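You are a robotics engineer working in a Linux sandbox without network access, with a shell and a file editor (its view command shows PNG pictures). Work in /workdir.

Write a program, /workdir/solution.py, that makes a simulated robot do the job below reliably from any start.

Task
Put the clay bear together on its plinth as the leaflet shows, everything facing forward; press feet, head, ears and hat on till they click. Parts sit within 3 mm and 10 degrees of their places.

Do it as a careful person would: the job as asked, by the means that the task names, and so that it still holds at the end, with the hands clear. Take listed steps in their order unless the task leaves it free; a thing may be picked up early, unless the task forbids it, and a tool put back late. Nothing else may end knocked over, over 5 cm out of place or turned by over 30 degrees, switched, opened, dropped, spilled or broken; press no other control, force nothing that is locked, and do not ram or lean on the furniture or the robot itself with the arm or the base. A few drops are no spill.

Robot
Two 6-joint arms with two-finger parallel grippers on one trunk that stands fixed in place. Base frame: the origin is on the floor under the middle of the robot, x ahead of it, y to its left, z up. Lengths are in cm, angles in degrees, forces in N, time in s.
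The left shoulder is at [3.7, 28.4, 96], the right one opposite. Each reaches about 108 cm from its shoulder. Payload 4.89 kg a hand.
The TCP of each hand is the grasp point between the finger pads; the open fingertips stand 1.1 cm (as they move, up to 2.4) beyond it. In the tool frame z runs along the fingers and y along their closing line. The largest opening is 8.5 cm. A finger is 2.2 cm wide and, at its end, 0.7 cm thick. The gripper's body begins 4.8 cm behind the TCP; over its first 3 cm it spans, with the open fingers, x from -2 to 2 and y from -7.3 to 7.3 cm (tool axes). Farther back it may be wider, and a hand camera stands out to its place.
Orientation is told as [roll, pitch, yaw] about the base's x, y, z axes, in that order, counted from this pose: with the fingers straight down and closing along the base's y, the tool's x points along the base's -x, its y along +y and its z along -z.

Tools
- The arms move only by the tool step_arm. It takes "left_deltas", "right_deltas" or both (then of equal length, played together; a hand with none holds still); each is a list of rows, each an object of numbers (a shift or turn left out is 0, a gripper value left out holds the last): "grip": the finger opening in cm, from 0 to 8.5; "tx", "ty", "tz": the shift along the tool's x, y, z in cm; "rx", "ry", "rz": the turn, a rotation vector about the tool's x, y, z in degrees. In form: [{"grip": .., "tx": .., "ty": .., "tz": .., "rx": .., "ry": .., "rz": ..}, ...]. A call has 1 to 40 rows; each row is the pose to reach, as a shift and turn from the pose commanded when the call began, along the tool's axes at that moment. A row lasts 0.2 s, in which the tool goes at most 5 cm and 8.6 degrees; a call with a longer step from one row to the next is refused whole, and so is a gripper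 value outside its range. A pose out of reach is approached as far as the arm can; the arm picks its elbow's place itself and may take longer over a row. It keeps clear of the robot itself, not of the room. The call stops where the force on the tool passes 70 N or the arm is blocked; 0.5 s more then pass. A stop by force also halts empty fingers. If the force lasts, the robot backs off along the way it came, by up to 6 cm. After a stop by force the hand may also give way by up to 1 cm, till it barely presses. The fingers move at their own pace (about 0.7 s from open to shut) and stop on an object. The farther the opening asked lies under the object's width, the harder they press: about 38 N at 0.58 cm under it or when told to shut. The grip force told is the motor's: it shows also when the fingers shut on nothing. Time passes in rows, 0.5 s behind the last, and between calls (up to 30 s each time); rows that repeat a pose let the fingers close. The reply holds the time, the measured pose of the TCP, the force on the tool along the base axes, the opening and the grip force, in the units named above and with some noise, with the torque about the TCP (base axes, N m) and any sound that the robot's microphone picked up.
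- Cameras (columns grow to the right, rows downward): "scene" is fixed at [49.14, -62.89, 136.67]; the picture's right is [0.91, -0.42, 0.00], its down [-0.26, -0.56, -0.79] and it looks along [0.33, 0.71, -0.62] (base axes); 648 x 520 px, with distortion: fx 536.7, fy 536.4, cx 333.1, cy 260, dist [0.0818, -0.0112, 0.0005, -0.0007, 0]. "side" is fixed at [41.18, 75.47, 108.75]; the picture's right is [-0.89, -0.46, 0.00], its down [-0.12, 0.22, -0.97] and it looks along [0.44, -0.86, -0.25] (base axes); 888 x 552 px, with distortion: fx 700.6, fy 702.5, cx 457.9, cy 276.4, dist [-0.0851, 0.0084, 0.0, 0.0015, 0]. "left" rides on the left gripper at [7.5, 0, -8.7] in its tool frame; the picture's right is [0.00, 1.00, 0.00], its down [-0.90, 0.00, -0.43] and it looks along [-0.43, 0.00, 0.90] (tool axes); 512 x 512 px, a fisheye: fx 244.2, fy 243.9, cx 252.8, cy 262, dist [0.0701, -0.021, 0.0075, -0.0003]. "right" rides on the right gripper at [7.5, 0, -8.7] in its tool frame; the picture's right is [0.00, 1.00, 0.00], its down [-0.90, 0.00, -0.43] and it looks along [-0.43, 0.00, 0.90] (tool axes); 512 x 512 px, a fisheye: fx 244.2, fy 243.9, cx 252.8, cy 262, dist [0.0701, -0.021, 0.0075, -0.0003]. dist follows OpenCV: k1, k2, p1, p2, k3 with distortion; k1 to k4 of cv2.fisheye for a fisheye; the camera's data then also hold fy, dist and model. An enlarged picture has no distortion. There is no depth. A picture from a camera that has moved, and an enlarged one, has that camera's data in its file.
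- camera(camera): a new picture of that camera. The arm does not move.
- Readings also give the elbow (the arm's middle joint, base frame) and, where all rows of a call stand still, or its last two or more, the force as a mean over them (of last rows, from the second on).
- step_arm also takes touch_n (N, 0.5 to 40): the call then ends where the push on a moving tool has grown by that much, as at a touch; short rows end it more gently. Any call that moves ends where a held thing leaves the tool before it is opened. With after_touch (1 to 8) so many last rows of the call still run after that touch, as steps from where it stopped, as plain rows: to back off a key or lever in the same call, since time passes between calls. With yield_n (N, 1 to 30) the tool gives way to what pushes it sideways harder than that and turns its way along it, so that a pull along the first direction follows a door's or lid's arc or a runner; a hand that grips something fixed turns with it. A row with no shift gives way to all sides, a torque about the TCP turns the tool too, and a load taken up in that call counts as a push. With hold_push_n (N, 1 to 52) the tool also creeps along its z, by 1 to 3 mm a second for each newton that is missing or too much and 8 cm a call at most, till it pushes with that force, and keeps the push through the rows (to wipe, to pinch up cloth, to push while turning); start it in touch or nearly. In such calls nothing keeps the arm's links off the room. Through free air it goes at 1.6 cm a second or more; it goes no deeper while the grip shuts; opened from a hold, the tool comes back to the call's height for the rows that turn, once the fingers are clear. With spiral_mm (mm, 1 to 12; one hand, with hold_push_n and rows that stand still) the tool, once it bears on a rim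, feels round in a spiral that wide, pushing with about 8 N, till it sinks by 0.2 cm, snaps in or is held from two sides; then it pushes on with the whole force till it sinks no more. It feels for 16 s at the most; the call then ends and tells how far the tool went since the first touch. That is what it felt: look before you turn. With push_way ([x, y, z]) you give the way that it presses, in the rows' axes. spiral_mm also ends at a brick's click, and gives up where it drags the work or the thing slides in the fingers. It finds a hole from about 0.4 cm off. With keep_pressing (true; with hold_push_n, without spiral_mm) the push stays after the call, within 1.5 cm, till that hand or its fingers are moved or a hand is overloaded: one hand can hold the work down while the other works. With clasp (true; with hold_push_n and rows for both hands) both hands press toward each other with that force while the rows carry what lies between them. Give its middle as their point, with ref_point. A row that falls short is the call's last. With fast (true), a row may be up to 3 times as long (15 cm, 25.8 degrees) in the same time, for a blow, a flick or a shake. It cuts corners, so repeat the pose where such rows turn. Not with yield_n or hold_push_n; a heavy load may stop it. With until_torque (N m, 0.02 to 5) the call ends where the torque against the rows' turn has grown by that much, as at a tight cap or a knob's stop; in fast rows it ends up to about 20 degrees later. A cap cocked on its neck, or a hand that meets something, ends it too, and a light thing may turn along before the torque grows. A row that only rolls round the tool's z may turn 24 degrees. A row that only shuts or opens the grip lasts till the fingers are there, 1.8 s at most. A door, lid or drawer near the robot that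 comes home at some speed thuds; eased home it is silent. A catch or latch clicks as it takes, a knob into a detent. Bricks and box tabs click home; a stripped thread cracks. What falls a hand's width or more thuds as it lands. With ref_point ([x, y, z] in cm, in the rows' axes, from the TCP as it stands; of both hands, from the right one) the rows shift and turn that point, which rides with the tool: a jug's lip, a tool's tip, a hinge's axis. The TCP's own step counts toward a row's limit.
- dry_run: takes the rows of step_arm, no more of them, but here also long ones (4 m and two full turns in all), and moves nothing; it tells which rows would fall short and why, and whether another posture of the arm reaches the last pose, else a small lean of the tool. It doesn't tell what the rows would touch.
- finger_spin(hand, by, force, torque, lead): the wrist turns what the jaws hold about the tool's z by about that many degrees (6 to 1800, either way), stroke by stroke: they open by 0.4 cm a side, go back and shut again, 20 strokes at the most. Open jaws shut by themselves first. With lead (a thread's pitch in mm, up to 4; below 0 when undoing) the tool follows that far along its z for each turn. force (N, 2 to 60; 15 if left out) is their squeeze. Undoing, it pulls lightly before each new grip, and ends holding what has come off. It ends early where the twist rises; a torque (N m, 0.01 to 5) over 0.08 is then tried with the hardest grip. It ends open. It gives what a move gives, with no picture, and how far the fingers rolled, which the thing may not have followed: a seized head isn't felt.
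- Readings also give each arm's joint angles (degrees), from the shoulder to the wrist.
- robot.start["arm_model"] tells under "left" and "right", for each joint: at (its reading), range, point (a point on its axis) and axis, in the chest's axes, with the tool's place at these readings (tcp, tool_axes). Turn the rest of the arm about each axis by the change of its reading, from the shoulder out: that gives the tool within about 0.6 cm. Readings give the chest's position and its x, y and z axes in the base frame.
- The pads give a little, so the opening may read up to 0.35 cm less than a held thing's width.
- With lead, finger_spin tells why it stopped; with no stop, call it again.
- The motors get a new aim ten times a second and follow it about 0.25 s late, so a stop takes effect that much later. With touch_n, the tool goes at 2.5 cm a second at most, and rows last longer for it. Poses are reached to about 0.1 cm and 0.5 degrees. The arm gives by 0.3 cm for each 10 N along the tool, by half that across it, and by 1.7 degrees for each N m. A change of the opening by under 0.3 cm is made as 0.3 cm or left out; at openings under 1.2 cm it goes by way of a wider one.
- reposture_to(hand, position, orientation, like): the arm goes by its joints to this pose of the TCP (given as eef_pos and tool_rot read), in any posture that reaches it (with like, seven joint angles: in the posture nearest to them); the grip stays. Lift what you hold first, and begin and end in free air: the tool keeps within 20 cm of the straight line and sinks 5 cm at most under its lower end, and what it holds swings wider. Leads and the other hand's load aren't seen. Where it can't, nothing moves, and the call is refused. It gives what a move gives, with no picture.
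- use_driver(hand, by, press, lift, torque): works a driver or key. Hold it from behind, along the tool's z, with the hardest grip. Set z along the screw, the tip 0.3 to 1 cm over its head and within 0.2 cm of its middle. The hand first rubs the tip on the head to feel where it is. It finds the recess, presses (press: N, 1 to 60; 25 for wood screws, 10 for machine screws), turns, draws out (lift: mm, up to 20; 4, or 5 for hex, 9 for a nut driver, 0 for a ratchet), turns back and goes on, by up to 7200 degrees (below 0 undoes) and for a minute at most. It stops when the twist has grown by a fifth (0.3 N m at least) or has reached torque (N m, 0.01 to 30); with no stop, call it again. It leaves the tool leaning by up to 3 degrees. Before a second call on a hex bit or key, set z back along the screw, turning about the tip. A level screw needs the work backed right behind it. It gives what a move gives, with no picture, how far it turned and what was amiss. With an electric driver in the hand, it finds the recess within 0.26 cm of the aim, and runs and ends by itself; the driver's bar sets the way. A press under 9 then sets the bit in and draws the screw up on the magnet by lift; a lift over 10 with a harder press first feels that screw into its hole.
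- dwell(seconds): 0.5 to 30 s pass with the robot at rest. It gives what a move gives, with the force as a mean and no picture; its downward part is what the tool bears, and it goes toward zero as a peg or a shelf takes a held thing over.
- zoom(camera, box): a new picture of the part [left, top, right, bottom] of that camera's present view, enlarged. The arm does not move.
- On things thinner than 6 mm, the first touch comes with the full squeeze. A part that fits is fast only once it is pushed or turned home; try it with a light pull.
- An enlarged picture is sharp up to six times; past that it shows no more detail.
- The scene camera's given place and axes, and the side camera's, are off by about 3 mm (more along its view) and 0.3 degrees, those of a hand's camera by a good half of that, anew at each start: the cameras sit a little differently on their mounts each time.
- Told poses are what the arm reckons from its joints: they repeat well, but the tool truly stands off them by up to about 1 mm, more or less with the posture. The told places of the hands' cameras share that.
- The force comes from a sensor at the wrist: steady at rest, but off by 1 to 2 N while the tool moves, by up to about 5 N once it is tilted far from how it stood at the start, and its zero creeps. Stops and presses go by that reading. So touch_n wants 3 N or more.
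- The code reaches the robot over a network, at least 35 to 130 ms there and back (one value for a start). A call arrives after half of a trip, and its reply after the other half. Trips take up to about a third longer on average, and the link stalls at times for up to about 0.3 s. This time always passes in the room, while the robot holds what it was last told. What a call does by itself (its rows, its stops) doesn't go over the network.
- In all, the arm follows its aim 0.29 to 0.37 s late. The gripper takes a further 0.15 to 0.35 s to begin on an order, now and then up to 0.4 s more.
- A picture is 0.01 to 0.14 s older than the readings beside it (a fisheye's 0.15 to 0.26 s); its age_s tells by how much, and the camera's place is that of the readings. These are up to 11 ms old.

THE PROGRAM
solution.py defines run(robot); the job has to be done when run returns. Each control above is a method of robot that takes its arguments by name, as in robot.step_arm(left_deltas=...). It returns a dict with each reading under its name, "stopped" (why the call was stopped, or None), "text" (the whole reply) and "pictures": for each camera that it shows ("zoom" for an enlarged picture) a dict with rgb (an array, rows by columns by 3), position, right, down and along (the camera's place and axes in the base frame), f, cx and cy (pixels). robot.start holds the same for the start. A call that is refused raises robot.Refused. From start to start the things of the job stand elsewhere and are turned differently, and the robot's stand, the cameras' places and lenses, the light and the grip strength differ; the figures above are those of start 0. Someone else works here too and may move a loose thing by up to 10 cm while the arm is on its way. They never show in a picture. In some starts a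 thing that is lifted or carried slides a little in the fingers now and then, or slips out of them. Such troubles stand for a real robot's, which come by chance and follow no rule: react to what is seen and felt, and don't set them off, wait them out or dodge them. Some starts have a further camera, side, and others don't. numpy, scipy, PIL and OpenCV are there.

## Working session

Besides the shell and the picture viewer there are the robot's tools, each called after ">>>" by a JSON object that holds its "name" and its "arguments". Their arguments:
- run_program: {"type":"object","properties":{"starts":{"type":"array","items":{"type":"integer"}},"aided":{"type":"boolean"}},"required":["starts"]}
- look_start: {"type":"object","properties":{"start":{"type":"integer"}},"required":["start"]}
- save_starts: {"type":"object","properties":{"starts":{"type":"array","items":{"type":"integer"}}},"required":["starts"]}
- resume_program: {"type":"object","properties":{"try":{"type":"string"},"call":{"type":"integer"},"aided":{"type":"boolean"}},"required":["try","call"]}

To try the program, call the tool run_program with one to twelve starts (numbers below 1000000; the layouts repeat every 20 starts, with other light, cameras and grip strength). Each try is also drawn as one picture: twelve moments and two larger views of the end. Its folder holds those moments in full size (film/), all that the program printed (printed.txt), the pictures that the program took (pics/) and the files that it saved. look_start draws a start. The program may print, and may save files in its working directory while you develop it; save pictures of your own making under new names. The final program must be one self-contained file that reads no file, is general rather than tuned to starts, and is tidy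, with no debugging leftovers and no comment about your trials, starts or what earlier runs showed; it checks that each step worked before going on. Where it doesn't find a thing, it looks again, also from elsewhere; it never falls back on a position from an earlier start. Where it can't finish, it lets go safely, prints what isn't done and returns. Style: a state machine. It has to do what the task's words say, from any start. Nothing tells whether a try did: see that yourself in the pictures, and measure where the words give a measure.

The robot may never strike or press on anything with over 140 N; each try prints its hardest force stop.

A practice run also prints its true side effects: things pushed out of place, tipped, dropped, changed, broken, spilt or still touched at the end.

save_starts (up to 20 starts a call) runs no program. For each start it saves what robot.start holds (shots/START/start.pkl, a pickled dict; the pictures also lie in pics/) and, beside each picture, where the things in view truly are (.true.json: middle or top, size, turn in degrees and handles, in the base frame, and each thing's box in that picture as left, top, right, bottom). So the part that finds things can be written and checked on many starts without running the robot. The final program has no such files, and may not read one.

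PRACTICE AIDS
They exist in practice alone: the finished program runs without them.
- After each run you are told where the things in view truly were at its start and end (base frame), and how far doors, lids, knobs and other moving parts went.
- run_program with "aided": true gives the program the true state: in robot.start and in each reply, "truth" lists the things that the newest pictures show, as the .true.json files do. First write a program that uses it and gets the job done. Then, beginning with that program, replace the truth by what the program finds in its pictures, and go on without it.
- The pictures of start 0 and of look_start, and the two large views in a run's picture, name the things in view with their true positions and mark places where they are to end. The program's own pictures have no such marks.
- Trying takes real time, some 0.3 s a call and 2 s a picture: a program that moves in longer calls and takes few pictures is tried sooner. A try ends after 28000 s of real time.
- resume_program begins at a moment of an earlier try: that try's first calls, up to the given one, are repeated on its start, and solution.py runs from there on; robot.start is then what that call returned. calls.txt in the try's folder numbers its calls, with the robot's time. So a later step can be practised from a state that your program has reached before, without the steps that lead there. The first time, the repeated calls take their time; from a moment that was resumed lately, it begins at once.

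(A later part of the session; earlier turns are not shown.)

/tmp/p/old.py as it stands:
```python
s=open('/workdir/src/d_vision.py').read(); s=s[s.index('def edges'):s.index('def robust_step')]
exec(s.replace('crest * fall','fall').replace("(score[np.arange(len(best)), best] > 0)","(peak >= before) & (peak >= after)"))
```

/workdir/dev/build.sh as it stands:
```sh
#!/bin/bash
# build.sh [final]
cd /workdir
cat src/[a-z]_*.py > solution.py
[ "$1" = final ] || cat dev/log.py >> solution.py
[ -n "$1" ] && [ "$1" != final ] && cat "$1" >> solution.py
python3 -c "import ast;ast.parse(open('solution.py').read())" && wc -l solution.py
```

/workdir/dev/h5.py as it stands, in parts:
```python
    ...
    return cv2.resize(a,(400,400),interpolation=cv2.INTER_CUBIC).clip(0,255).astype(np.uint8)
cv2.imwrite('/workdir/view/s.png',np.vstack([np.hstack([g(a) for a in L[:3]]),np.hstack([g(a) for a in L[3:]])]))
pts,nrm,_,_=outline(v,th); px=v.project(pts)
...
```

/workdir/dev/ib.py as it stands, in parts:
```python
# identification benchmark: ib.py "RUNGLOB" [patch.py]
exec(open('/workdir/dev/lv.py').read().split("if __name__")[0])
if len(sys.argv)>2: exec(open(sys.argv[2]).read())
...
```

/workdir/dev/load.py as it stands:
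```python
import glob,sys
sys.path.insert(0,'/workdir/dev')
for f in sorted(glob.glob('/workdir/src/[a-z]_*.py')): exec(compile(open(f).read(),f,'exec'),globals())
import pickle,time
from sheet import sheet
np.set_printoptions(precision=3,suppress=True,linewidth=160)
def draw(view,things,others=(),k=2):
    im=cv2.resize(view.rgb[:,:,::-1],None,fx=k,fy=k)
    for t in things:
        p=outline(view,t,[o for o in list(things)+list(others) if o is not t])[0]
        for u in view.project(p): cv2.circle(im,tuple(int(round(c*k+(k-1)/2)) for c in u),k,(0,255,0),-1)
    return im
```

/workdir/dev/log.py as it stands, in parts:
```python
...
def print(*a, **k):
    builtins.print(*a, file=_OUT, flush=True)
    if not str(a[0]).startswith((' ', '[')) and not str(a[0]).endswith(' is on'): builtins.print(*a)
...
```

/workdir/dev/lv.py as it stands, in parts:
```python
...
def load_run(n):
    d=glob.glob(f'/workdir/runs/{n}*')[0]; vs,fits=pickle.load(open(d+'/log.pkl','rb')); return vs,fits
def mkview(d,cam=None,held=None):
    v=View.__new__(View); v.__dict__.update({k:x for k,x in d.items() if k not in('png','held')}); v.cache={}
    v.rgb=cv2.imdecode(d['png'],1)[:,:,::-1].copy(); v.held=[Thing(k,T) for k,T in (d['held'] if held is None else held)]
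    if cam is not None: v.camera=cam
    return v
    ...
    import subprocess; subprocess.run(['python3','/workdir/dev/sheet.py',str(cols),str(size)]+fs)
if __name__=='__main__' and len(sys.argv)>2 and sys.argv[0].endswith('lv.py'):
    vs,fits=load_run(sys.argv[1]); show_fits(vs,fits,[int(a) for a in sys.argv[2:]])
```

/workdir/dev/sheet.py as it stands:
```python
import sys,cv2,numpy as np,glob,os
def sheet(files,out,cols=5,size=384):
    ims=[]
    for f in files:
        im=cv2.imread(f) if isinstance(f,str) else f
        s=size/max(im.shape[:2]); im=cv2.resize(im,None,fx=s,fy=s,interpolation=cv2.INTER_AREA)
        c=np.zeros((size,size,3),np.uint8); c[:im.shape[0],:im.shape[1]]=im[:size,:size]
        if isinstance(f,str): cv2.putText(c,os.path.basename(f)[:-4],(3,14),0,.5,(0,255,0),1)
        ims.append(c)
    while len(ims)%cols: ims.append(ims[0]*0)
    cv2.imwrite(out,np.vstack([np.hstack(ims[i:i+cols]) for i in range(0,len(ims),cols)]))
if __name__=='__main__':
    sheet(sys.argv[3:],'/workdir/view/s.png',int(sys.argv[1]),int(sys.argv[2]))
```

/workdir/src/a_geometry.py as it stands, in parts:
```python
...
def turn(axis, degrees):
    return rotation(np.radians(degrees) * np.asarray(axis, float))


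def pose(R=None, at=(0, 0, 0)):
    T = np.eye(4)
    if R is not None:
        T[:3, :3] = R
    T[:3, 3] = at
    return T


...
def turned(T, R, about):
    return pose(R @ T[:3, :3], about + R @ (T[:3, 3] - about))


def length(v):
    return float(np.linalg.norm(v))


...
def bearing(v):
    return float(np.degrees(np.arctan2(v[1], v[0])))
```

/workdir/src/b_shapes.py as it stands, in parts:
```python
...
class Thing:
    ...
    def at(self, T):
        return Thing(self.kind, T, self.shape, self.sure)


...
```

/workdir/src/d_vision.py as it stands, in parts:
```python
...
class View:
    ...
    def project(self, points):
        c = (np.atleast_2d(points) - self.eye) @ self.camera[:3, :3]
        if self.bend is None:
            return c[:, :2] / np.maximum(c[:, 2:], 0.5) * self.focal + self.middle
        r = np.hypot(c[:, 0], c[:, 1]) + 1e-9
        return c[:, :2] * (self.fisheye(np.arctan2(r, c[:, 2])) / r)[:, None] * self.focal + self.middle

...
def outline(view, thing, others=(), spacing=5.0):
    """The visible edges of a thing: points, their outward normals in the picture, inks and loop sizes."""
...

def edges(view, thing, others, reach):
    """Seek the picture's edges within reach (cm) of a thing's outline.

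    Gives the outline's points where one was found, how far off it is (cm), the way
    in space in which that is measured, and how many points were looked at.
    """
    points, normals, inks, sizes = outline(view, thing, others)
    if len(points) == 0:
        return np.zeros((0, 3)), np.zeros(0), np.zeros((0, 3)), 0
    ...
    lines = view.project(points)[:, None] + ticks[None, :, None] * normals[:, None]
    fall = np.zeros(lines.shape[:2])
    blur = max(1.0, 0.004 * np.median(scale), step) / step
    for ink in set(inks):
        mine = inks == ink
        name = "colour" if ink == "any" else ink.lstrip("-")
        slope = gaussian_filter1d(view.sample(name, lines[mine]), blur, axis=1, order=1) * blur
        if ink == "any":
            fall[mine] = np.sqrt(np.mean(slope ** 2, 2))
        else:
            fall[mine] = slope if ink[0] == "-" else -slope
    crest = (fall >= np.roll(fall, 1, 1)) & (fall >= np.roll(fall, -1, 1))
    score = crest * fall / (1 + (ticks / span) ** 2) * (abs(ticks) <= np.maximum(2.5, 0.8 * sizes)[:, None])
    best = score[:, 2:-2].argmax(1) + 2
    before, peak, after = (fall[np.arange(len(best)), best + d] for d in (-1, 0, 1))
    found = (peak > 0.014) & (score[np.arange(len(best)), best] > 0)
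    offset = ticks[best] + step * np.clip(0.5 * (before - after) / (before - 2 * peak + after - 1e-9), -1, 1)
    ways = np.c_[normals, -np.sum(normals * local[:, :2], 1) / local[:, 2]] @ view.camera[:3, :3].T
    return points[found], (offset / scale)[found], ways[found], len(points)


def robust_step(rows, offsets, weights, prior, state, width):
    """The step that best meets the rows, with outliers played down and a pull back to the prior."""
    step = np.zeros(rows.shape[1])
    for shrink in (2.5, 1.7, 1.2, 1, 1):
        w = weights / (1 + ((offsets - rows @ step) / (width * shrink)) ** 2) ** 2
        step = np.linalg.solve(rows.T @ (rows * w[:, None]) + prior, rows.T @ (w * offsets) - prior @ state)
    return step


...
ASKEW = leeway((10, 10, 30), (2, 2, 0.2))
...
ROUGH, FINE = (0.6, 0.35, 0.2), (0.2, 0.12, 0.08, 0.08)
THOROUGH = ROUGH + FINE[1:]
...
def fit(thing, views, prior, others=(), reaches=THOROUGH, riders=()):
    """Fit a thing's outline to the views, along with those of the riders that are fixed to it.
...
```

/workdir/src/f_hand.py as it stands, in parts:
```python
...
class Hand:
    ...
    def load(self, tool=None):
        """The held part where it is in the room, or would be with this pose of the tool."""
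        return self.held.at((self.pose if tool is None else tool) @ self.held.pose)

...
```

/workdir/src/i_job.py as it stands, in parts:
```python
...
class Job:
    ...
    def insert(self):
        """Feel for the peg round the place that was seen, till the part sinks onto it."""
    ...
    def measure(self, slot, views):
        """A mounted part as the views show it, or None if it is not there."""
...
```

```bash
cd /workdir && export OMP_NUM_THREADS=1 && python3 - <<'E'
import sys; sys.path.insert(0,'/workdir/dev'); from ed import F
F('d').rep("THOROUGH = ROUGH + FINE[1:]\n","THOROUGH = ROUGH + FINE[1:]\nPOOR, FAIR, GOOD = 0.33, 0.45, 0.7  # shares of an outline that agree with the pictures\n")
F('e').rep('[1] > 0.45 else None','[1] > FAIR else None').rep("if score < 0.35:","if score < FAIR:").rep("score > 0.45 and","score > GOOD and").rep("if score > 0.8:","if score > GOOD + 0.1:")
F('i').rep("default=0) > 0.35:","default=0) > FAIR:").rep("if agreement < 0.3 or","if agreement < POOR or").rep("""            if agreement > 0.25:
                room.mounted""","""            if agreement > FAIR:
                room.mounted""").rep("for view in views) < 0.35:","for view in views) < FAIR:").rep("if agreement < 0.4:\n            seen, agreement = fit(part, [view], ASKEW, others, (1.0,) + THOROUGH)\n        if agreement < 0.35 or","if agreement < GOOD:\n            askew, better = fit(part, [view], ASKEW, others, (1.0,) + THOROUGH)\n            seen, agreement = (askew, better) if better > agreement + 0.1 else (seen, agreement)\n        if agreement < FAIR or").rep("seen if agreement > 0.25 else part","seen if agreement > POOR else part").rep("return part if agreement > 0.25 else None","return part if agreement > FAIR else None")
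E
dev/build.sh; grep -n "agreement" src/i_job.py | wc -l
```

```text
2268 solution.py
14
```

>>> {"name": "run_program", "arguments": {"starts": [39,40,41,42,43,44,54,55,46,47], "aided": true}}

```text
start 39: the program ran to its end; ended at 695 s after 313 calls; force stops 0; side effects: none; picture: runs/015_start39/film.png
truly, at the start (base frame, cm): bear body middle [82.2, 10.1, 76.3], turned 95.0 degrees; bear arm middle [59.8, -3.9, 75.5], turned 129.0 degrees; bear arm middle [69.0, 15.3, 75.5], turned 6.0 degrees; bow collar middle [65.0, -15.8, 74.0], turned 23.0 degrees; bear foot middle [75.9, -15.0, 74.5], turned -59.0 degrees; bear foot middle [77.6, 21.7, 74.5], turned -51.0 degrees; bear head middle [60.8, -33.8, 76.1], turned 97.0 degrees; bear ear middle [58.1, 3.7, 74.2], turned -25.0 degrees; bear ear middle [85.4, -36.1, 74.2], turned 98.0 degrees; party hat middle [80.4, -30.9, 74.2], turned 90.0 degrees; round plinth middle [76.8, -4.0, 78.7], turned -90.0 degrees; heart blank middle [64.7, -47.0, 73.9], turned -90.0 degrees; bear blank middle [64.9, -55.0, 73.9], turned -90.0 degrees
truly, at the end (base frame, cm): bear body middle [77.3, -3.9, 78.1], turned -90.0 degrees; bear arm middle [77.3, -7.4, 78.5], turned 90.0 degrees; bear arm middle [77.3, -0.5, 78.5], turned -90.0 degrees; bow collar middle [76.9, -3.9, 81.3], turned -90.0 degrees; bear foot middle [73.0, -6.2, 76.3], turned -90.0 degrees; bear foot middle [73.0, -1.8, 76.3], turned -90.0 degrees; bear head middle [77.3, -4.0, 84.4], turned -90.0 degrees; bear ear middle [77.3, -1.8, 87.4], turned 91.0 degrees; bear ear middle [77.3, -6.0, 87.4], turned -91.0 degrees; party hat middle [77.3, -3.9, 88.2], turned -101.0 degrees; heart blank middle [64.7, -47.0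, 73.9], turned -90.0 degrees; bear blank middle [64.9, -55.0, 73.9], turned -90.0 degrees; star blank middle [65.0, -63.0, 73.9], turned -90.0 degrees
choose: no way to take the arm
grasp: the fingers did not shut on the ear
the right arm is -0.9 mm short and 8 degrees off
The bear is put together.
END troubles 2 mounted 10 real 1135

start 40: the program ran to its end; ended at 588 s after 276 calls; force stops 0; side effects: none; picture: runs/015_start40/film.png
truly, at the start (base frame, cm): bear body middle [80.3, 14.4, 76.3], turned -111.0 degrees; bear arm middle [72.7, 25.0, 75.5], turned -171.0 degrees; bear arm middle [91.6, 31.2, 75.5], turned 45.0 degrees; bow collar middle [88.0, -15.6, 74.0], turned 78.0 degrees; bear foot middle [87.6, 9.9, 74.5], turned 87.0 degrees; bear foot middle [93.4, 12.0, 74.5], turned -166.0 degrees; bear head middle [75.5, -20.0, 76.1], turned -110.0 degrees; bear ear middle [70.9, -3.7, 74.2], turned 140.0 degrees; bear ear middle [66.5, -28.4, 74.2], turned 178.0 degrees; party hat middle [82.7, -25.0, 74.2], turned -67.0 degrees; round plinth middle [81.8, -4.0, 78.7], turned -90.0 degrees
truly, at the end (base frame, cm): bear body middle [82.4, -4.0, 78.1], turned -90.0 degrees; bear arm middle [82.4, -0.5, 78.5], turned -90.0 degrees; bear arm middle [82.4, -7.5, 78.5], turned -90.0 degrees; bow collar middle [81.9, -4.0, 81.3], turned -90.0 degrees; bear foot middle [78.1, -6.2, 76.3], turned -90.0 degrees; bear foot middle [78.0, -1.8, 76.3], turned -90.0 degrees; bear head middle [82.3, -4.0, 84.4], turned -90.0 degrees; bear ear middle [82.3, -6.1, 87.4], turned -90.0 degrees; bear ear middle [82.3, -1.9, 87.4], turned -90.0 degrees; party hat middle [82.3, -4.0, 88.2], turned -61.0 degrees; heart blank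 middle [69.7, -47.0, 73.9], turned -90.0 degrees; bear blank middle [69.9, -55.0, 73.9], turned -90.0 degrees
The bear is put together.
END troubles 0 mounted 10 real 886

start 41: the program ran to its end; ended at 795 s after 335 calls; force stops 0; side effects: none; picture: runs/015_start41/film.png
truly, at the start (base frame, cm): bear body middle [57.2, 15.8, 76.3], turned -59.0 degrees; bear arm middle [66.5, 25.9, 75.5], turned -74.0 degrees; bear arm middle [79.3, 4.1, 75.5], turned -55.0 degrees; bow collar middle [49.2, -1.3, 74.0], turned 64.0 degrees; bear foot middle [53.0, -18.7, 74.5], turned -121.0 degrees; bear foot middle [47.0, 7.3, 74.5], turned -110.0 degrees; bear head middle [73.8, -29.0, 76.1], turned -147.0 degrees; bear ear middle [67.8, 7.2, 74.2], turned -69.0 degrees; bear ear middle [65.1, -20.1, 74.2], turned 52.0 degrees; party hat middle [51.4, -9.3, 74.2], turned 150.0 degrees; heart blank middle [54.7, -47.0, 73.9], turned -90.0 degrees; anvil pad middle [66.3, -51.0, 74.1], turned -90.0 degrees; round plinth middle [66.8, -4.0, 78.7], turned -90.0 degrees; bear blank middle [54.9, -55.0, 73.9], turned -90.0 degrees; star blank middle [55.0, -63.0, 73.9], turned -90.0 degrees; die plate middle [77.8, -62.5, 74.2], turned -90.0 degrees
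truly, at the end (base frame, cm): bear body middle [67.3, -3.9, 78.1], turned -89.0 degrees; bear arm middle [67.2, -0.4, 78.5], turned 91.0 degrees; bear arm middle [67.4, -7.4, 78.5], turned 91.0 degrees; bow collar middle [66.9, -3.9, 81.3], turned -89.0 degrees; bear foot middle [63.1, -6.1, 76.3], turned -90.0 degrees; bear foot middle [63.0, -1.7, 76.3], turned -89.0 degrees; bear head middle [67.3, -3.9, 84.4], turned -89.0 degrees; bear ear middle [67.3, -1.7, 87.4], turned -90.0 degrees; bear ear middle [67.3, -5.9, 87.4], turned -91.0 degrees; party hat middle [67.3, -3.8, 88.2], turned -103.0 degrees; heart blank middle [54.7, -47.0, 73.9], turned -90.0 degrees; bear blank middle [54.9, -55.0, 73.9], turned -90.0 degrees; star blank middle [55.0, -63.0, 73.9], turned -90.0 degrees; anvil pad middle [66.3, -51.0, 74.1], turned -90.0 degrees
grasp: the fingers did not shut on the ear
The bear is put together.
END troubles 1 mounted 10 real 1137

start 42: the program ran to its end; ended at 657 s after 305 calls; force stops 0; side effects: none; picture: runs/015_start42/film.png
truly, at the start (base frame, cm): bear body middle [72.1, 15.3, 76.3], turned 160.0 degrees; bear arm middle [65.9, -2.0, 75.5], turned -17.0 degrees; bear arm middle [90.5, 18.8, 75.5], turned 141.0 degrees; bow collar middle [77.5, -17.8, 74.0], turned 143.0 degrees; bear foot middle [74.0, 22.9, 74.5], turned 163.0 degrees; bear foot middle [92.7, 23.7, 74.5], turned 76.0 degrees; bear head middle [66.6, -29.3, 76.1], turned -101.0 degrees; bear ear middle [70.1, -21.2, 74.2], turned -176.0 degrees; bear ear middle [63.8, 11.1, 74.2], turned -102.0 degrees; party hat middle [71.3, -9.1, 74.2], turned 12.0 degrees; round plinth middle [81.8, 1.0, 78.7], turned -90.0 degrees;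 heart blank middle [69.7, -42.0, 73.9], turned -90.0 degrees
truly, at the end (base frame, cm): bear body middle [82.2, 1.0, 78.1], turned -90.0 degrees; bear arm middle [82.2, 4.5, 78.5], turned -91.0 degrees; bear arm middle [82.2, -2.5, 78.5], turned 89.0 degrees; bow collar middle [81.8, 1.0, 81.3], turned -90.0 degrees; bear foot middle [77.9, 3.2, 76.3], turned -90.0 degrees; bear foot middle [77.9, -1.2, 76.3], turned -89.0 degrees; bear head middle [82.2, 1.0, 84.4], turned -90.0 degrees; bear ear middle [82.2, -1.1, 87.4], turned -90.0 degrees; bear ear middle [82.3, 3.1, 87.4], turned -89.0 degrees; party hat middle [82.3, 1.0, 88.2], turned -108.0 degrees; heart blank middle [69.7, -42.0, 73.9], turned -90.0 degrees; bear blank middle [69.9, -50.0, 73.9], turned -90.0 degrees
grasp: the fingers did not shut on the ear
the right arm is -0.9 mm short and 8 degrees off
The bear is put together.
END troubles 1 mounted 10 real 970

start 43: the program ran to its end; ended at 962 s after 493 calls; force stops 0; side effects: none; picture: runs/015_start43/film.png
truly, at the start (base frame, cm): bear body middle [70.1, 16.6, 76.3], turned 144.0 degrees; bear arm middle [59.4, -9.4, 75.5], turned -162.0 degrees; bear arm middle [55.0, 28.4, 75.5], turned 172.0 degrees; bow collar middle [54.6, -26.3, 74.0], turned 36.0 degrees; bear foot middle [72.4, 35.6, 74.5], turned -178.0 degrees; bear foot middle [55.7, 18.8, 74.5], turned -174.0 degrees; bear head middle [75.2, -19.9, 76.1], turned -96.0 degrees; bear ear middle [67.9, -10.6, 74.2], turned -107.0 degrees; bear ear middle [75.9, -12.2, 74.2], turned -66.0 degrees; party hat middle [62.4, -29.8, 74.2], turned 10.0 degrees; round plinth middle [71.8, 1.0, 78.7], turned -90.0 degrees; heart blank middle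 [59.7, -42.0, 73.9], turned -90.0 degrees
truly, at the end (base frame, cm): bear body middle [72.4, 1.0, 78.1], turned -90.0 degrees; bear arm middle [72.4, -2.5, 78.5], turned -90.0 degrees; bear arm middle [72.4, 4.5, 78.5], turned 91.0 degrees; bow collar middle [71.9, 1.0, 81.3], turned -89.0 degrees; bear foot middle [68.1, 3.2, 76.3], turned -90.0 degrees; bear foot middle [68.1, -1.2, 76.3], turned -89.0 degrees; bear head middle [72.4, 1.0, 84.4], turned -88.0 degrees; bear ear middle [72.4, 3.1, 87.4], turned -87.0 degrees; bear ear middle [72.5, -1.1, 87.4], turned -88.0 degrees; party hat middle [72.4, 1.0, 88.2], turned -96.0 degrees; heart blank middle [59.7, -42.0, 73.9], turned -90.0 degrees; bear blank middle [59.9, -50.0, 73.9], turned -90.0 degrees; star blank middle [60.0, -58.0, 73.9], turned -90.0 degrees; anvil pad middle [71.3, -46.0, 74.1], turned -90.0 degrees
the right arm is -0.1 mm short and 8 degrees off
the right arm is -0.5 mm short and 8 degrees off
the right arm is -0.3 mm short and 9 degrees off
The bear is put together.
END troubles 0 mounted 10 real 1367

start 44: the program ran to its end; ended at 635 s after 302 calls; force stops 0; side effects: none; picture: runs/015_start44/film.png
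truly, at the start (base frame, cm): bear body middle [78.7, 18.5, 76.3], turned -30.0 degrees; bear arm middle [59.1, 10.7, 75.5], turned 45.0 degrees; bear arm middle [54.3, 0.2, 75.5], turned -158.0 degrees; bow collar middle [68.9, -38.3, 74.0], turned 36.0 degrees; bear foot middle [65.4, 30.5, 74.5], turned 178.0 degrees; bear foot middle [69.0, 16.4, 74.5], turned -128.0 degrees; bear head middle [84.4, -0.6, 76.1], turned -79.0 degrees; bear ear middle [55.0, -22.3, 74.2], turned -169.0 degrees; bear ear middle [82.6, -17.5, 74.2], turned 62.0 degrees; party hat middle [60.8, -29.8, 74.2], turned 167.0 degrees; round plinth middle [71.8, -4.0, 78.7], turned -90.0 degrees; heart blank middle [59.7, -47.0, 73.9], turned -90.0 degrees
truly, at the end (base frame, cm): bear body middle [72.3, -3.9, 78.1], turned -90.0 degrees; bear arm middle [72.3, -7.4, 78.5], turned -90.0 degrees; bear arm middle [72.2, -0.4, 78.5], turned -91.0 degrees; bow collar middle [71.9, -3.9, 81.3], turned -90.0 degrees; bear foot middle [68.0, -1.6, 76.3], turned -90.0 degrees; bear foot middle [68.0, -6.0, 76.3], turned -91.0 degrees; bear head middle [72.3, -3.8, 84.4], turned -90.0 degrees; bear ear middle [72.3, -5.9, 87.4], turned -89.0 degrees; bear ear middle [72.3, -1.7, 87.4], turned -89.0 degrees; party hat middle [72.3, -3.8, 88.2], turned -100.0 degrees; heart blank middle [59.7, -47.0, 73.9], turned -90.0 degrees; bear blank middle [59.9, -55.0, 73.9], turned -90.0 degrees; star blank middle [60.0, -63.0, 73.9], turned -90.0 degrees; anvil pad middle [71.3, -51.0, 74.1], turned -90.0 degrees
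the right arm is -0.7 mm short and 8 degrees off
the right arm is -0.9 mm short and 9 degrees off
The bear is put together.
END troubles 0 mounted 10 real 1014

start 54: the program ran to its end; ended at 839 s after 387 calls; force stops 0; side effects: none; picture: runs/015_start54/film.png
truly, at the start (base frame, cm): bear body middle [80.7, 14.8, 76.3], turned 101.0 degrees; bear arm middle [70.2, 6.2, 75.5], turned -8.0 degrees; bear arm middle [77.9, 23.8, 75.5], turned -57.0 degrees; bow collar middle [70.4, -7.8, 74.0], turned 59.0 degrees; bear foot middle [65.8, 27.9, 74.5], turned 82.0 degrees; bear foot middle [84.8, 23.1, 74.5], turned 102.0 degrees; bear head middle [67.2, -31.8, 76.1], turned 36.0 degrees; bear ear middle [74.3, 6.2, 74.2], turned -4.0 degrees; bear ear middle [93.7, -26.4, 74.2], turned 14.0 degrees; party hat middle [68.0, -17.7, 74.2], turned 143.0 degrees; round plinth middle [81.8, -4.0, 78.7], turned -90.0 degrees; heart blank middle [69.7, -47.0, 73.9], turned -90.0 degrees
truly, at the end (base frame, cm): bear body middle [82.5, -3.7, 78.1], turned -92.0 degrees; bear arm middle [82.4, -7.2, 78.5], turned 89.0 degrees; bear arm middle [82.6, -0.2, 78.5], turned -88.0 degrees; bow collar middle [82.0, -3.7, 81.3], turned -91.0 degrees; bear foot middle [78.1, -1.6, 76.3], turned -90.0 degrees; bear foot middle [78.2, -6.0, 76.3], turned -91.0 degrees; bear head middle [82.5, -3.7, 84.4], turned -87.0 degrees; bear ear middle [82.4, -1.7, 87.4], turned -85.0 degrees; bear ear middle [82.6, -5.8, 87.4], turned -86.0 degrees; party hat middle [82.5, -3.8, 88.2], turned -99.0 degrees; heart blank middle [69.7, -47.0, 73.9], turned -90.0 degrees; bear blank middle [69.9, -55.0, 73.9], turned -90.0 degrees
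approach: the body is no longer as it lay
the right arm is -0.7 mm short and 7 degrees off
the right arm is 0.2 mm short and 8 degrees off
the right arm is 0.3 mm short and 10 degrees off
The bear is put together.
END troubles 1 mounted 10 real 1294

start 55: the program ran to its end; ended at 655 s after 301 calls; force stops 0; side effects: none; picture: runs/015_start55/film.png
truly, at the start (base frame, cm): bear body middle [84.9, 28.1, 76.3], turned 67.0 degrees; bear arm middle [85.7, -4.3, 75.5], turned -136.0 degrees; bear arm middle [65.7, 8.8, 75.5], turned -131.0 degrees; bow collar middle [77.9, -19.0, 74.0], turned 48.0 degrees; bear foot middle [60.2, 7.9, 74.5], turned 56.0 degrees; bear foot middle [72.0, 19.5, 74.5], turned 109.0 degrees; bear head middle [57.7, -7.5, 76.1], turned 132.0 degrees; bear ear middle [60.2, -16.9, 74.2], turned -75.0 degrees; bear ear middle [69.8, -30.4, 74.2], turned 142.0 degrees; party hat middle [66.2, -21.4, 74.2], turned 104.0 degrees; round plinth middle [71.8, -4.0, 78.7], turned -90.0 degrees; heart blank middle [59.7, -47.0, 73.9], turned -90.0 degrees
truly, at the end (base frame, cm): bear body middle [72.3, -4.0, 78.1], turned -90.0 degrees; bear arm middle [72.3, -7.5, 78.5], turned 91.0 degrees; bear arm middle [72.3, -0.5, 78.5], turned -90.0 degrees; bow collar middle [71.9, -4.0, 81.3], turned -90.0 degrees; bear foot middle [68.0, -6.2, 76.3], turned -87.0 degrees; bear foot middle [68.0, -1.8, 76.3], turned -90.0 degrees; bear head middle [72.3, -4.0, 84.4], turned -89.0 degrees; bear ear middle [72.3, -1.9, 87.4], turned -90.0 degrees; bear ear middle [72.3, -6.1, 87.4], turned -90.0 degrees; party hat middle [72.3, -3.9, 88.2], turned -100.0 degrees; heart blank middle [59.7, -47.0, 73.9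], turned -90.0 degrees; bear blank middle [59.9, -55.0, 73.9], turned -90.0 degrees; star blank middle [60.0, -63.0, 73.9], turned -90.0 degrees; anvil pad middle [71.3, -51.0, 74.1], turned -90.0 degrees
The bear is put together.
END troubles 0 mounted 10 real 1054

start 46: the program ran to its end; ended at 689 s after 313 calls; force stops 0; side effects: none; picture: runs/015_start46/film.png
truly, at the start (base frame, cm): bear body middle [72.5, 13.9, 76.3], turned 12.0 degrees; bear arm middle [63.3, 13.6, 75.5], turned -169.0 degrees; bear arm middle [83.9, 22.3, 75.5], turned 1.0 degrees; bow collar middle [77.7, -17.0, 74.0], turned -20.0 degrees; bear foot middle [67.7, 23.7, 74.5], turned -150.0 degrees; bear foot middle [59.2, -2.6, 74.5], turned -44.0 degrees; bear head middle [82.7, 9.8, 76.1], turned 72.0 degrees; bear ear middle [58.7, -7.7, 74.2], turned 93.0 degrees; bear ear middle [68.8, -22.0, 74.2], turned -61.0 degrees; party hat middle [80.1, -33.9, 74.2], turned 101.0 degrees; round plinth middle [76.8, -4.0, 78.7], turned -90.0 degrees; heart blank middle [64.7, -47.0, 73.9], turned -90.0 degrees
truly, at the end (base frame, cm): bear body middle [77.3, -4.0, 78.1], turned -91.0 degrees; bear arm middle [77.3, -0.5, 78.5], turned 89.0 degrees; bear arm middle [77.3, -7.4, 78.5], turned 89.0 degrees; bow collar middle [76.8, -4.0, 81.3], turned -90.0 degrees; bear foot middle [73.0, -1.8, 76.3], turned -90.0 degrees; bear foot middle [73.0, -6.2, 76.3], turned -91.0 degrees; bear head middle [77.3, -4.0, 84.4], turned -88.0 degrees; bear ear middle [77.2, -1.9, 87.4], turned -87.0 degrees; bear ear middle [77.4, -6.1, 87.4], turned -87.0 degrees; party hat middle [77.3, -4.0, 88.2], turned -60.0 degrees; heart blank middle [64.7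, -47.0, 73.9], turned -90.0 degrees; bear blank middle [64.9, -55.0, 73.9], turned -90.0 degrees
The bear is put together.
END troubles 0 mounted 10 real 1061

start 47: the program ran to its end; ended at 816 s after 348 calls; force stops 0; side effects: none; picture: runs/015_start47/film.png
truly, at the start (base frame, cm): bear body middle [69.1, 0.5, 76.3], turned 81.0 degrees; bear arm middle [93.5, 6.6, 75.5], turned 179.0 degrees; bear arm middle [74.4, 16.8, 75.5], turned 161.0 degrees; bow collar middle [74.3, 29.7, 74.0], turned -100.0 degrees; bear foot middle [85.5, 18.8, 74.5], turned 117.0 degrees; bear foot middle [84.6, 32.9, 74.5], turned 70.0 degrees; bear head middle [70.2, -10.2, 76.1], turned 138.0 degrees; bear ear middle [72.8, -27.3, 74.2], turned -81.0 degrees; bear ear middle [85.4, -3.6, 74.2], turned -22.0 degrees; party hat middle [91.7, -8.3, 74.2], turned -136.0 degrees; heart blank middle [69.7, -37.0, 73.9], turned -90.0 degrees; round plinth middle [81.8, 6.0, 78.7], turned -90.0 degrees; bear blank middle [69.9, -45.0, 73.9], turned -90.0 degrees; anvil pad middle [81.3, -41.0, 74.1], turned -90.0 degrees; leaflet middle [109.0, 14.1, 86.8], turned -95.0 degrees
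truly, at the end (base frame, cm): bear body middle [82.2, 5.9, 78.1], turned -90.0 degrees; bear arm middle [82.3, 9.4, 78.5], turned -89.0 degrees; bear arm middle [82.2, 2.5, 78.5], turned -90.0 degrees; bow collar middle [81.7, 6.0, 81.3], turned -91.0 degrees; bear foot middle [77.9, 3.8, 76.3], turned -91.0 degrees; bear foot middle [77.9, 8.2, 76.3], turned -90.0 degrees; bear head middle [82.2, 6.0, 84.4], turned -91.0 degrees; bear ear middle [82.2, 3.9, 87.4], turned -89.0 degrees; bear ear middle [82.3, 8.1, 87.4], turned -91.0 degrees; party hat middle [82.2, 6.0, 88.2], turned -74.0 degrees; bear blank middle [69.9, -45.0, 73.9], turned -90.0 degrees; heart blank middle [69.7, -37.0, 73.9], turned -90.0 degrees; star blank middle [70.0, -53.0, 73.9], turned -90.0 degrees
the hat is not to be made out in the fingers
the hat is not to be made out in the fingers
the right arm is 0.1 mm short and 9 degrees off
the right arm is 0.1 mm short and 8 degrees off
the right arm is 0.1 mm short and 11 degrees off
The bear is put together.
END troubles 0 mounted 10 real 1175
```

```bash
cd /workdir && for r in 43 54 47; do echo == $r; grep -n "judge right arm\|judge left arm\|PLAN.*arm\|\(inspect\|measure\) arm" runs/015_start$r/log.txt | sed -e 's/ cost.*lean/ lean/' | cut -c1-165 | head -24; done; grep -h "judge .* arm" runs/012*/log.txt | awk '{print $2,$NF}' | tr -d ']' | tr '\n' ' '
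```

```text
== 43
463:  PLAN right arm left from [55.0, 28.5, 75.3] lean 0/0 tip [-0.3, 0.0, 1.0]
501:    #391 measure arm v[73] a=0.83 d=[-0.01, 0.03, 0.02] r=[0.7, 0.3, 0.0] yaw -90.5 ERR [0.01, -0.07, -0.08] y89t0
502:    #392 measure arm v[73] a=0.84 d=[0.0, 0.03, 0.03] r=[0.5, 0.2, -0.0] yaw -90.6 ERR [0.01, -0.03, 0.01] y89t0
503:      judge right arm [0.02, 0.02, 0.57]
506:  PLAN left arm right from [59.3, -9.4, 75.3] lean 0/0 tip [0.3, 0.0, 1.0]
545:    #434 measure arm v[81] a=0.92 d=[0.03, -0.02, 0.03] r=[-0.4, -1.1, 0.0] yaw -89.9 ERR [-0.05, -0.05, 0.05] y-90t1
546:    #435 measure arm v[81] a=0.92 d=[-0.02, -0.04, 0.04] r=[-0.2, -1.1, -0.5] yaw -89.9 ERR [-0.05, -0.03, 0.02] y-90t1
547:      judge left arm [0.05, 0.07, 1.21]
876:    #685 measure arm v[132, 133] a=0.86 d=[0.02, 0.07, -0.08] r=[0.1, -1.4, -0.4] yaw -90.4 ERR [0.04, -0.03, -0.05] y-90t2
877:    #686 measure arm v[132, 133] a=0.86 d=[0.03, 0.07, -0.08] r=[0.1, -2.5, -0.4] yaw -90.5 ERR [0.04, -0.03, -0.05] y-90t2
878:      judge left arm [-0.07, 0.08, 2.52]
879:    #687 measure arm v[132, 133] a=0.66 d=[-0.23, 0.0, -0.02] r=[0.4, -1.0, 8.7] yaw -81.7 ERR [-0.2, -0.01, -0.0] y90t0
880:    #688 measure arm v[132, 133] a=0.66 d=[-0.21, -0.01, -0.01] r=[0.5, -0.6, 8.2] yaw -81.8 ERR [-0.2, -0.01, 0.01] y90t0
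881:      judge right arm [-0.01, 0.12, 8.33]
893:  PLAN right arm left from [72.2, 4.5, 78.5] lean 22/23 tip [-0.26, 0.0, 1.09]
911:    #701 measure arm v[136] a=0.84 d=[-0.03, 0.08, 0.01] r=[-0.3, 1.9, 0.2] yaw -89.2 ERR [0.01, -0.01, 0.01] y91t2
912:    #702 measure arm v[136] a=0.84 d=[-0.0, 0.08, 0.01] r=[0.2, 2.2, 0.5] yaw -89.2 ERR [0.01, -0.02, 0.01] y91t2
913:      judge right arm [0.09, 0.04, 2.24]
928:    #709 measure arm v[137, 138] a=0.85 d=[0.01, 0.02, -0.1] r=[0.3, -0.6, -0.6] yaw -90.8 ERR [0.04, 0.08, -0.1] y-90t2
929:    #710 measure arm v[137, 138] a=0.84 d=[0.04, 0.02, -0.09] r=[0.3, -3.0, -0.5] yaw -90.8 ERR [0.04, 0.08, -0.1] y-90t2
930:      judge left arm [-0.01, 0.09, 3.09]
931:    #711 measure arm v[137, 138] a=0.67 d=[-0.12, -0.05, 0.03] r=[0.6, -0.2, 8.0] yaw -82.2 ERR [-0.12, 0.01, -0.01] y91t2
932:    #712 measure arm v[137, 138] a=0.67 d=[-0.15, -0.05, 0.02] r=[0.4, 1.9, 8.0] yaw -82.2 ERR [-0.12, 0.01, -0.01] y91t2
933:      judge right arm [-0.05, 0.03, 8.25]
== 54
189:  PLAN right arm left from [78.0, 23.8, 75.3] lean 7/7 tip [0.25, 0.0, 1.1]
229:    #172 measure arm v[64] a=0.93 d=[0.01, -0.01, -0.04] r=[-0.6, -0.7, 0.5] yaw -88.7 ERR [-0.08, -0.16, -0.14] y-89t0
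230:    #173 measure arm v[64] a=0.93 d=[0.01, 0.01, -0.03] r=[-1.0, -0.6, 0.1] yaw -88.8 ERR [-0.08, -0.17, -0.15] y-89t0
231:      judge right arm [0.03, 0.02, 0.81]
234:  PLAN left arm right from [70.2, 6.2, 75.3] lean 0/0 tip [0.3, 0.0, 1.0]
272:    #193 measure arm v[72] a=0.90 d=[0.01, -0.03, 0.01] r=[0.0, 0.4, 1.9] yaw -87.2 ERR [0.14, -0.09, -0.01] y93t0
273:    #194 measure arm v[72] a=0.91 d=[-0.0, -0.04, 0.04] r=[-0.1, 0.5, 0.7] yaw -87.0 ERR [0.14, -0.07, -0.05] y93t0
274:      judge left arm [0.04, 0.03, 0.88]
644:    #413 measure arm v[129, 130] a=0.84 d=[0.08, -0.02, -0.09] r=[0.2, -0.5, 0.1] yaw -87.7 ERR [0.07, -0.05, -0.05] y93t1
645:    #414 measure arm v[129, 130] a=0.84 d=[0.07, -0.02, -0.09] r=[0.2, -0.0, 0.1] yaw -87.8 ERR [0.07, -0.05, -0.05] y93t1
646:      judge left arm [0.02, 0.11, 0.26]
647:    #415 measure arm v[129, 130] a=0.66 d=[-0.14, -0.07, -0.01] r=[-0.1, 1.1, 7.7] yaw -80.5 ERR [-0.08, -0.11, -0.02] y-88t1
648:    #416 measure arm v[129, 130] a=0.67 d=[-0.13, -0.08, -0.06] r=[0.1, 0.4, 7.5] yaw -80.4 ERR [-0.09, -0.11, -0.02] y-88t1
649:      judge right arm [-0.07, 0.07, 7.49]
661:  PLAN right arm left from [82.2, -0.3, 78.5] lean 22/23 tip [-0.28, 0.0, 1.14]
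679:    #429 measure arm v[133] a=0.88 d=[-0.16, 0.08, 0.04] r=[0.2, 0.5, 0.5] yaw -88.2 ERR [0.12, -0.13, -0.08] y-88t1
680:    #430 measure arm v[133] a=0.88 d=[0.01, 0.04, 0.03] r=[0.3, 1.1, 0.1] yaw -88.1 ERR [0.12, -0.09, -0.04] y-88t1
681:      judge right arm [-0.01, 0.03, 1.22]
696:    #437 measure arm v[134, 135] a=0.86 d=[0.04, 0.02, -0.07] r=[0.2, 0.0, 0.2] yaw -87.9 ERR [0.01, -0.05, -0.08] y92t1
697:    #438 measure arm v[134, 135] a=0.86 d=[0.04, 0.05, -0.08] r=[0.1, 0.0, 0.2] yaw -88.0 ERR [0.0, -0.05, -0.08] y92t1
698:      judge left arm [-0.04, 0.09, 0.21]
699:    #439 measure arm v[134, 135] a=0.69 d=[-0.07, 0.01, -0.01] r=[0.2, -0.1, 8.1] yaw -80.0 ERR [-0.04, -0.09, -0.0] y-88t1
700:    #440 measure arm v[134, 135] a=0.69 d=[-0.08, 0.01, -0.01] r=[0.0, 0.8, 8.1] yaw -80.0 ERR [-0.04, -0.09, -0.0] y-88t1
701:      judge right arm [0.02, 0.03, 8.2]
== 47
165:  PLAN left arm left from [74.4, 16.9, 75.3] lean 0/0 tip [-0.3, 0.0, 1.0]
204:    #179 measure arm v[57] a=0.90 d=[-0.02, -0.02, 0.06] r=[0.0, -0.4, 0.3] yaw -89.8 ERR [0.0, -0.04, 0.09] y-90t1
205:    #180 measure arm v[57] a=0.91 d=[-0.01, -0.05, 0.06] r=[-0.0, -0.7, 0.3] yaw -89.9 ERR [0.01, -0.03, 0.07] y-90t1
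206:      judge left arm [0.05, 0.07, 0.8]
209:  PLAN right arm left from [93.5, 6.6, 75.3] lean 8/7 tip [0.52, 0.0, 1.41]
247:    #222 measure arm v[65] a=0.93 d=[-0.01, -0.04, -0.06] r=[0.7, 0.8, 0.4] yaw -89.9 ERR [-0.05, 0.07, -0.09] y-90t0
248:    #223 measure arm v[65] a=0.93 d=[-0.04, 0.02, -0.03] r=[0.4, 0.5, 0.0] yaw -89.9 ERR [-0.04, 0.05, -0.07] y-90t0
249:      judge right arm [0.03, 0.06, 1.22]
578:    #563 measure arm v[118, 119] a=0.90 d=[0.05, 0.03, -0.11] r=[0.1, -2.0, 0.6] yaw -90.0 ERR [0.01, -0.1, -0.07] y-90t2
579:    #564 measure arm v[118, 119] a=0.90 d=[0.03, 0.05, -0.09] r=[0.1, -2.7, -0.3] yaw -90.2 ERR [0.01, -0.1, -0.07] y-90t2
580:      judge left arm [-0.05, 0.09, 2.67]
581:    #565 measure arm v[118, 119] a=0.69 d=[-0.04, 0.02, -0.04] r=[0.5, -4.4, 8.3] yaw -81.6 ERR [-0.09, -0.03, -0.0] y-90t2
582:    #566 measure arm v[118, 119] a=0.69 d=[-0.05, 0.02, -0.04] r=[0.5, -3.5, 8.2] yaw -81.7 ERR [-0.08, -0.03, -0.0] y-90t2
583:      judge right arm [0.01, 0.05, 9.01]
595:  PLAN right arm left from [82.1, 9.4, 78.5] lean 22/22 tip [-0.29, 0.0, 1.18]
614:    #579 measure arm v[122] a=0.80 d=[-0.1, 0.0, 0.07] r=[-0.0, -1.5, 1.0] yaw -89.4 ERR [0.1, 0.05, 0.01] y-89t4
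615:    #580 measure arm v[122] a=0.80 d=[0.06, 0.07, 0.02] r=[-0.0, -3.7, 0.7] yaw -89.4 ERR [0.1, 0.04, 0.0] y-89t4
616:      judge right arm [0.07, 0.03, 3.75]
631:    #587 measure arm v[123, 124] a=0.89 d=[0.01, 0.04, -0.09] r=[0.2, 0.1, -0.1] yaw -90.1 ERR [-0.0, -0.11, -0.13] y-90t2
632:    #588 measure arm v[123, 124] a=0.89 d=[0.04, 0.05, -0.09] r=[0.0, -2.4, 0.2] yaw -89.8 ERR [-0.01, -0.11, -0.13] y-90t2
633:      judge left arm [-0.05, 0.1, 2.61]
634:    #589 measure arm v[123, 124] a=0.67 d=[-0.02, 0.01, -0.07] r=[-0.4, -0.9, 5.9] yaw -84.1 ERR [-0.01, -0.05, -0.06] y-89t4
635:    #590 measure arm v[123, 124] a=0.67 d=[0.03, 0.01, -0.07] r=[-0.1, -4.6, 6.2] yaw -83.9 ERR [-0.01, -0.06, -0.06] y-89t4
636:      judge right arm [0.01, 0.07, 7.7]
right 1.75 left 0.4 left 0.42 right 2.41 right 1.68 left 1.16 left 1.2 right 2.79 right 1.14 left 0.45 left 0.44 right 1.93 right 0.99 left 1.69 left 1.58 right 1.47 right 1.44 left 0.94 left 2.56 right 1.02 left 1.47 right 0.78 right 0.57 left 0.78 left 1.36 right 1.61 left 0.79 right 3.08 left 0.93 right 1.48 left 0.25 right 0.92 left 0.55 right 1.0 right 1.49 left 2.06 left 1.38 right 1.49 
```

```bash
cd /workdir && export OMP_NUM_THREADS=1 && cat > dev/h7.py <<'E'
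exec(open('/workdir/dev/lv.py').read().split("if __name__")[0])
V,Fs=load_run(sys.argv[1]); f=Fs[int(sys.argv[2])]; ims=[]
for i,c in zip(f['views'],f['cams']):
    v=mkview(V[i],c); O=[Thing(k,T) for k,T in f['others']]; t=Thing(f['kind'],f['start'])
    k=2; im=cv2.resize(v.rgb[:,:,::-1],None,fx=k,fy=k,interpolation=cv2.INTER_CUBIC)
    for u in v.project(outline(v,t,O)[0]): cv2.circle(im,tuple(int(round(x*k+.5)) for x in u),1,(0,255,0),-1)
    p,off,w,n=edges(v,t,O,float(sys.argv[3])); print(n,len(p),fit(t,[v],f['prior'],O,f['reaches'])[1])
    for u in v.project(p+off[:,None]*w/np.sum(w*w,1)[:,None]): cv2.circle(im,tuple(int(round(x*k+.5)) for x in u),1,(255,255,0),-1)
    c0=(v.project(t.centre)[0]*k).astype(int); r=260; im=cv2.copyMakeBorder(im,r,r,r,r,0)[c0[1]:c0[1]+2*r,c0[0]:c0[0]+2*r]; ims.append(im)
cv2.imwrite('/workdir/view/s.png',np.hstack(ims))
E
python3 dev/h7.py 015_start43 688 0.6
```

```text
19 19 0.6270370759072966
54 54 0.5745550391206009
```

View /workdir/view/s.png

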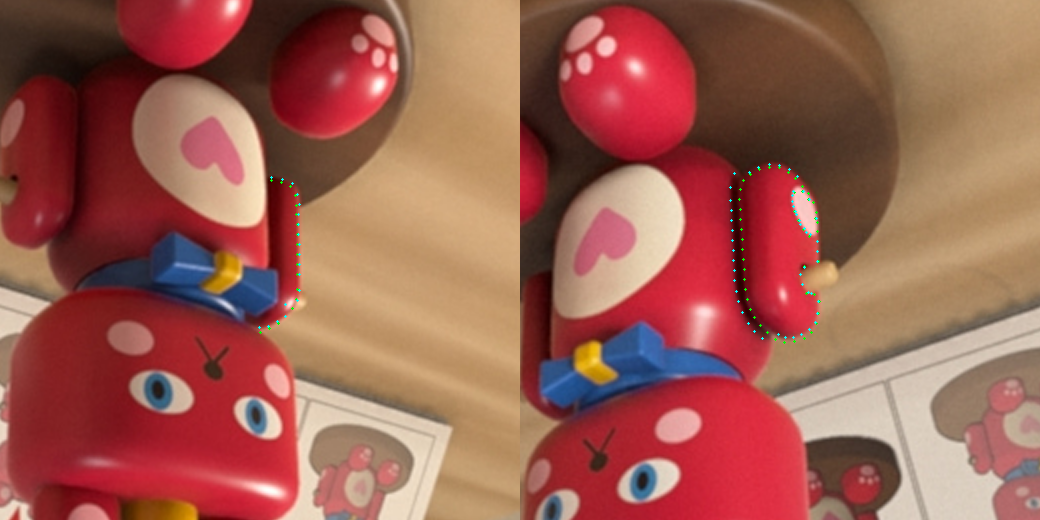

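```bash
cd /workdir && export OMP_NUM_THREADS=1 && cat > dev/mb.py <<'E'
# measure benchmark: replays the fits of measure() and compares the turn with the truth
exec(open('/workdir/dev/lv.py').read().split("if __name__")[0])
if len(sys.argv)>2: exec(open(sys.argv[2]).read())
from collections import defaultdict
E=defaultdict(list); A=defaultdict(list); P_=defaultdict(list); rng=np.random.default_rng(0)
for d in sorted(glob.glob('/workdir/runs/'+sys.argv[1])):
    V,Fs=pickle.load(open(d+'/log.pkl','rb'))
    for f in Fs:
        if f['who']!='<genexpr>' or V[f['views'][-1]]['state'] not in('inspect','review') or f['kind']=='hat': continue
        views=[mkview(V[i],c,h) for i,c,h in zip(f['views'],f['cams'],f['held'])]
        for v in views: v.play=0.05
        th=Thing(f['kind'],f['start']); th=th.at(turned(th.pose,turn(Z,rng.normal()*3),th.centre))
        g,a=fit(th,views,f['prior'],[Thing(k,T) for k,T in f['others']],f['reaches'])
        T=[t for t in V[f['views'][-1]]['truth'] or [] if t['name'].split()[-1]==g.kind]
        if not T: continue
        t=min(T,key=lambda t:length(g.centre-t['centre'])); key=V[f['views'][-1]]['state']+' '+g.kind
        if length(g.centre-t['centre'])>1: continue
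        E[key].append(abs((bearing(g.pose[:3,0])-t['yaw']+90)%180-90)); A[key].append(a); P_[key].append(length(g.centre-t['centre']))
for k in sorted(E): print(f'{k:15s}',len(E[k]),'yaw',np.percentile(E[k],[50,90,100]).round(1),'pos',np.percentile(P_[k],[50,90,100]).round(2),'a',np.percentile(A[k],[0,10,50]).round(2))
E
cat > /tmp/p/m1.py <<'E'
s=open('/workdir/src/d_vision.py').read(); s=s[s.index('def edges'):s.index('def robust_step')]
exec(s.replace("(abs(ticks) <= np.maximum(2.5, 0.8 * sizes)[:, None])","(abs(ticks) <= np.maximum(2.5, np.where(inks == 'any', 0.12 * scale, 0.8 * sizes))[:, None])"))
E
cat > /tmp/p/m2.py <<'E'
s=open('/workdir/src/d_vision.py').read(); s=s[s.index('def edges'):s.index('def robust_step')]
exec(s.replace("np.sqrt(np.mean(slope ** 2, 2))","np.sqrt(np.mean(slope ** 2, 2)) * np.where(slope[..., 0] > 0, 0.3, 1)"))
E
(python3 dev/mb.py "015_start[45]*"; echo m2;  python3 dev/mb.py "015_start[45]*" /tmp/p/m2.py)> /tmp/o1 & (echo m1; python3 dev/mb.py "015_start[45]*" /tmp/p/m1.py; echo old; python3 dev/mb.py "015_start[45]*" /tmp/p/old.py) > /tmp/o2; wait; cat /tmp/o1 /tmp/o2
```

```text
inspect arm     60 yaw [0.3 0.8 1.3] pos [0.1  0.2  0.25] a [0.56 0.82 0.87]
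inspect body    18 yaw [0.4 7.2 7.5] pos [0.14 0.23 0.28] a [0.48 0.5  0.83]
inspect collar  18 yaw [0.2 0.4 0.7] pos [0.08 0.13 0.14] a [0.8  0.81 0.83]
inspect ear     36 yaw [0.9 2.9 5.9] pos [0.16 0.2  0.39] a [0.63 0.7  0.79]
inspect foot    36 yaw [0.3 0.8 3.5] pos [0.13 0.2  0.23] a [0.76 0.82 0.87]
inspect head    18 yaw [0.2 0.6 0.6] pos [0.11 0.17 0.18] a [0.85 0.86 0.89]
review arm      84 yaw [ 0.9  8.  11.5] pos [0.13 0.17 0.2 ] a [0.63 0.67 0.85]
review ear      84 yaw [0.6 1.5 2.7] pos [0.12 0.16 0.18] a [0.87 0.89 0.92]
review foot     84 yaw [0.2 0.4 0.8] pos [0.11 0.15 0.15] a [0.82 0.84 0.87]
m2
inspect arm     60 yaw [0.3 0.8 1.3] pos [0.1  0.2  0.25] a [0.56 0.79 0.87]
inspect body    18 yaw [0.4 6.7 7.4] pos [0.13 0.23 0.28] a [0.44 0.46 0.8 ]
inspect collar  18 yaw [0.2 0.4 0.7] pos [0.08 0.13 0.14] a [0.8  0.81 0.83]
inspect ear     36 yaw [0.7 2.9 5.7] pos [0.16 0.2  0.41] a [0.59 0.69 0.79]
inspect foot    36 yaw [0.3 0.8 3.5] pos [0.13 0.2  0.23] a [0.76 0.82 0.87]
inspect head    18 yaw [0.2 0.6 0.6] pos [0.11 0.17 0.18] a [0.85 0.85 0.89]
review arm      84 yaw [0.4 1.2 2. ] pos [0.12 0.17 0.18] a [0.83 0.84 0.88]
review ear      84 yaw [0.7 1.7 2.5] pos [0.12 0.16 0.18] a [0.81 0.85 0.9 ]
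review foot     84 yaw [0.2 0.4 0.8] pos [0.11 0.15 0.15] a [0.82 0.84 0.87]
m1
inspect arm     60 yaw [0.3 0.8 1.3] pos [0.1  0.2  0.25] a [0.56 0.82 0.87]
inspect body    18 yaw [0.5 6.  7.6] pos [0.14 0.23 0.28] a [0.48 0.5  0.82]
inspect collar  18 yaw [0.2 0.4 0.7] pos [0.08 0.13 0.14] a [0.8  0.81 0.83]
inspect ear     36 yaw [0.8 2.7 5.9] pos [0.16 0.2  0.39] a [0.63 0.7  0.8 ]
inspect foot    36 yaw [0.3 0.8 3.5] pos [0.13 0.2  0.23] a [0.76 0.82 0.87]
inspect head    18 yaw [0.2 0.6 0.6] pos [0.11 0.17 0.18] a [0.85 0.86 0.89]
review arm      84 yaw [0.5 1.3 8.2] pos [0.12 0.17 0.19] a [0.67 0.84 0.88]
review ear      84 yaw [0.6 1.6 2.5] pos [0.12 0.16 0.18] a [0.86 0.89 0.93]
review foot     84 yaw [0.2 0.4 0.8] pos [0.11 0.15 0.15] a [0.82 0.84 0.87]
old
inspect arm     60 yaw [0.4 1.1 2.7] pos [0.09 0.2  0.24] a [0.   0.59 0.67]
inspect body    18 yaw [0.4 7.1 7.5] pos [0.15 0.24 0.26] a [0.18 0.24 0.53]
inspect collar  18 yaw [0.2 0.5 0.6] pos [0.07 0.13 0.15] a [0.48 0.52 0.58]
inspect ear     36 yaw [1.4 4.3 5.5] pos [0.16 0.21 0.41] a [0.26 0.32 0.56]
inspect foot    36 yaw [0.4 1.3 3.5] pos [0.13 0.19 0.24] a [0.32 0.39 0.54]
inspect head    18 yaw [0.3 0.7 0.7] pos [0.11 0.17 0.19] a [0.51 0.52 0.58]
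review arm      84 yaw [ 0.6  2.3 10.7] pos [0.11 0.16 0.23] a [0.31 0.43 0.59]
review ear      84 yaw [0.8 2.3 4.2] pos [0.11 0.16 0.18] a [0.46 0.56 0.66]
review foot     84 yaw [0.3 0.5 1. ] pos [0.11 0.14 0.15] a [0.44 0.48 0.55]
```

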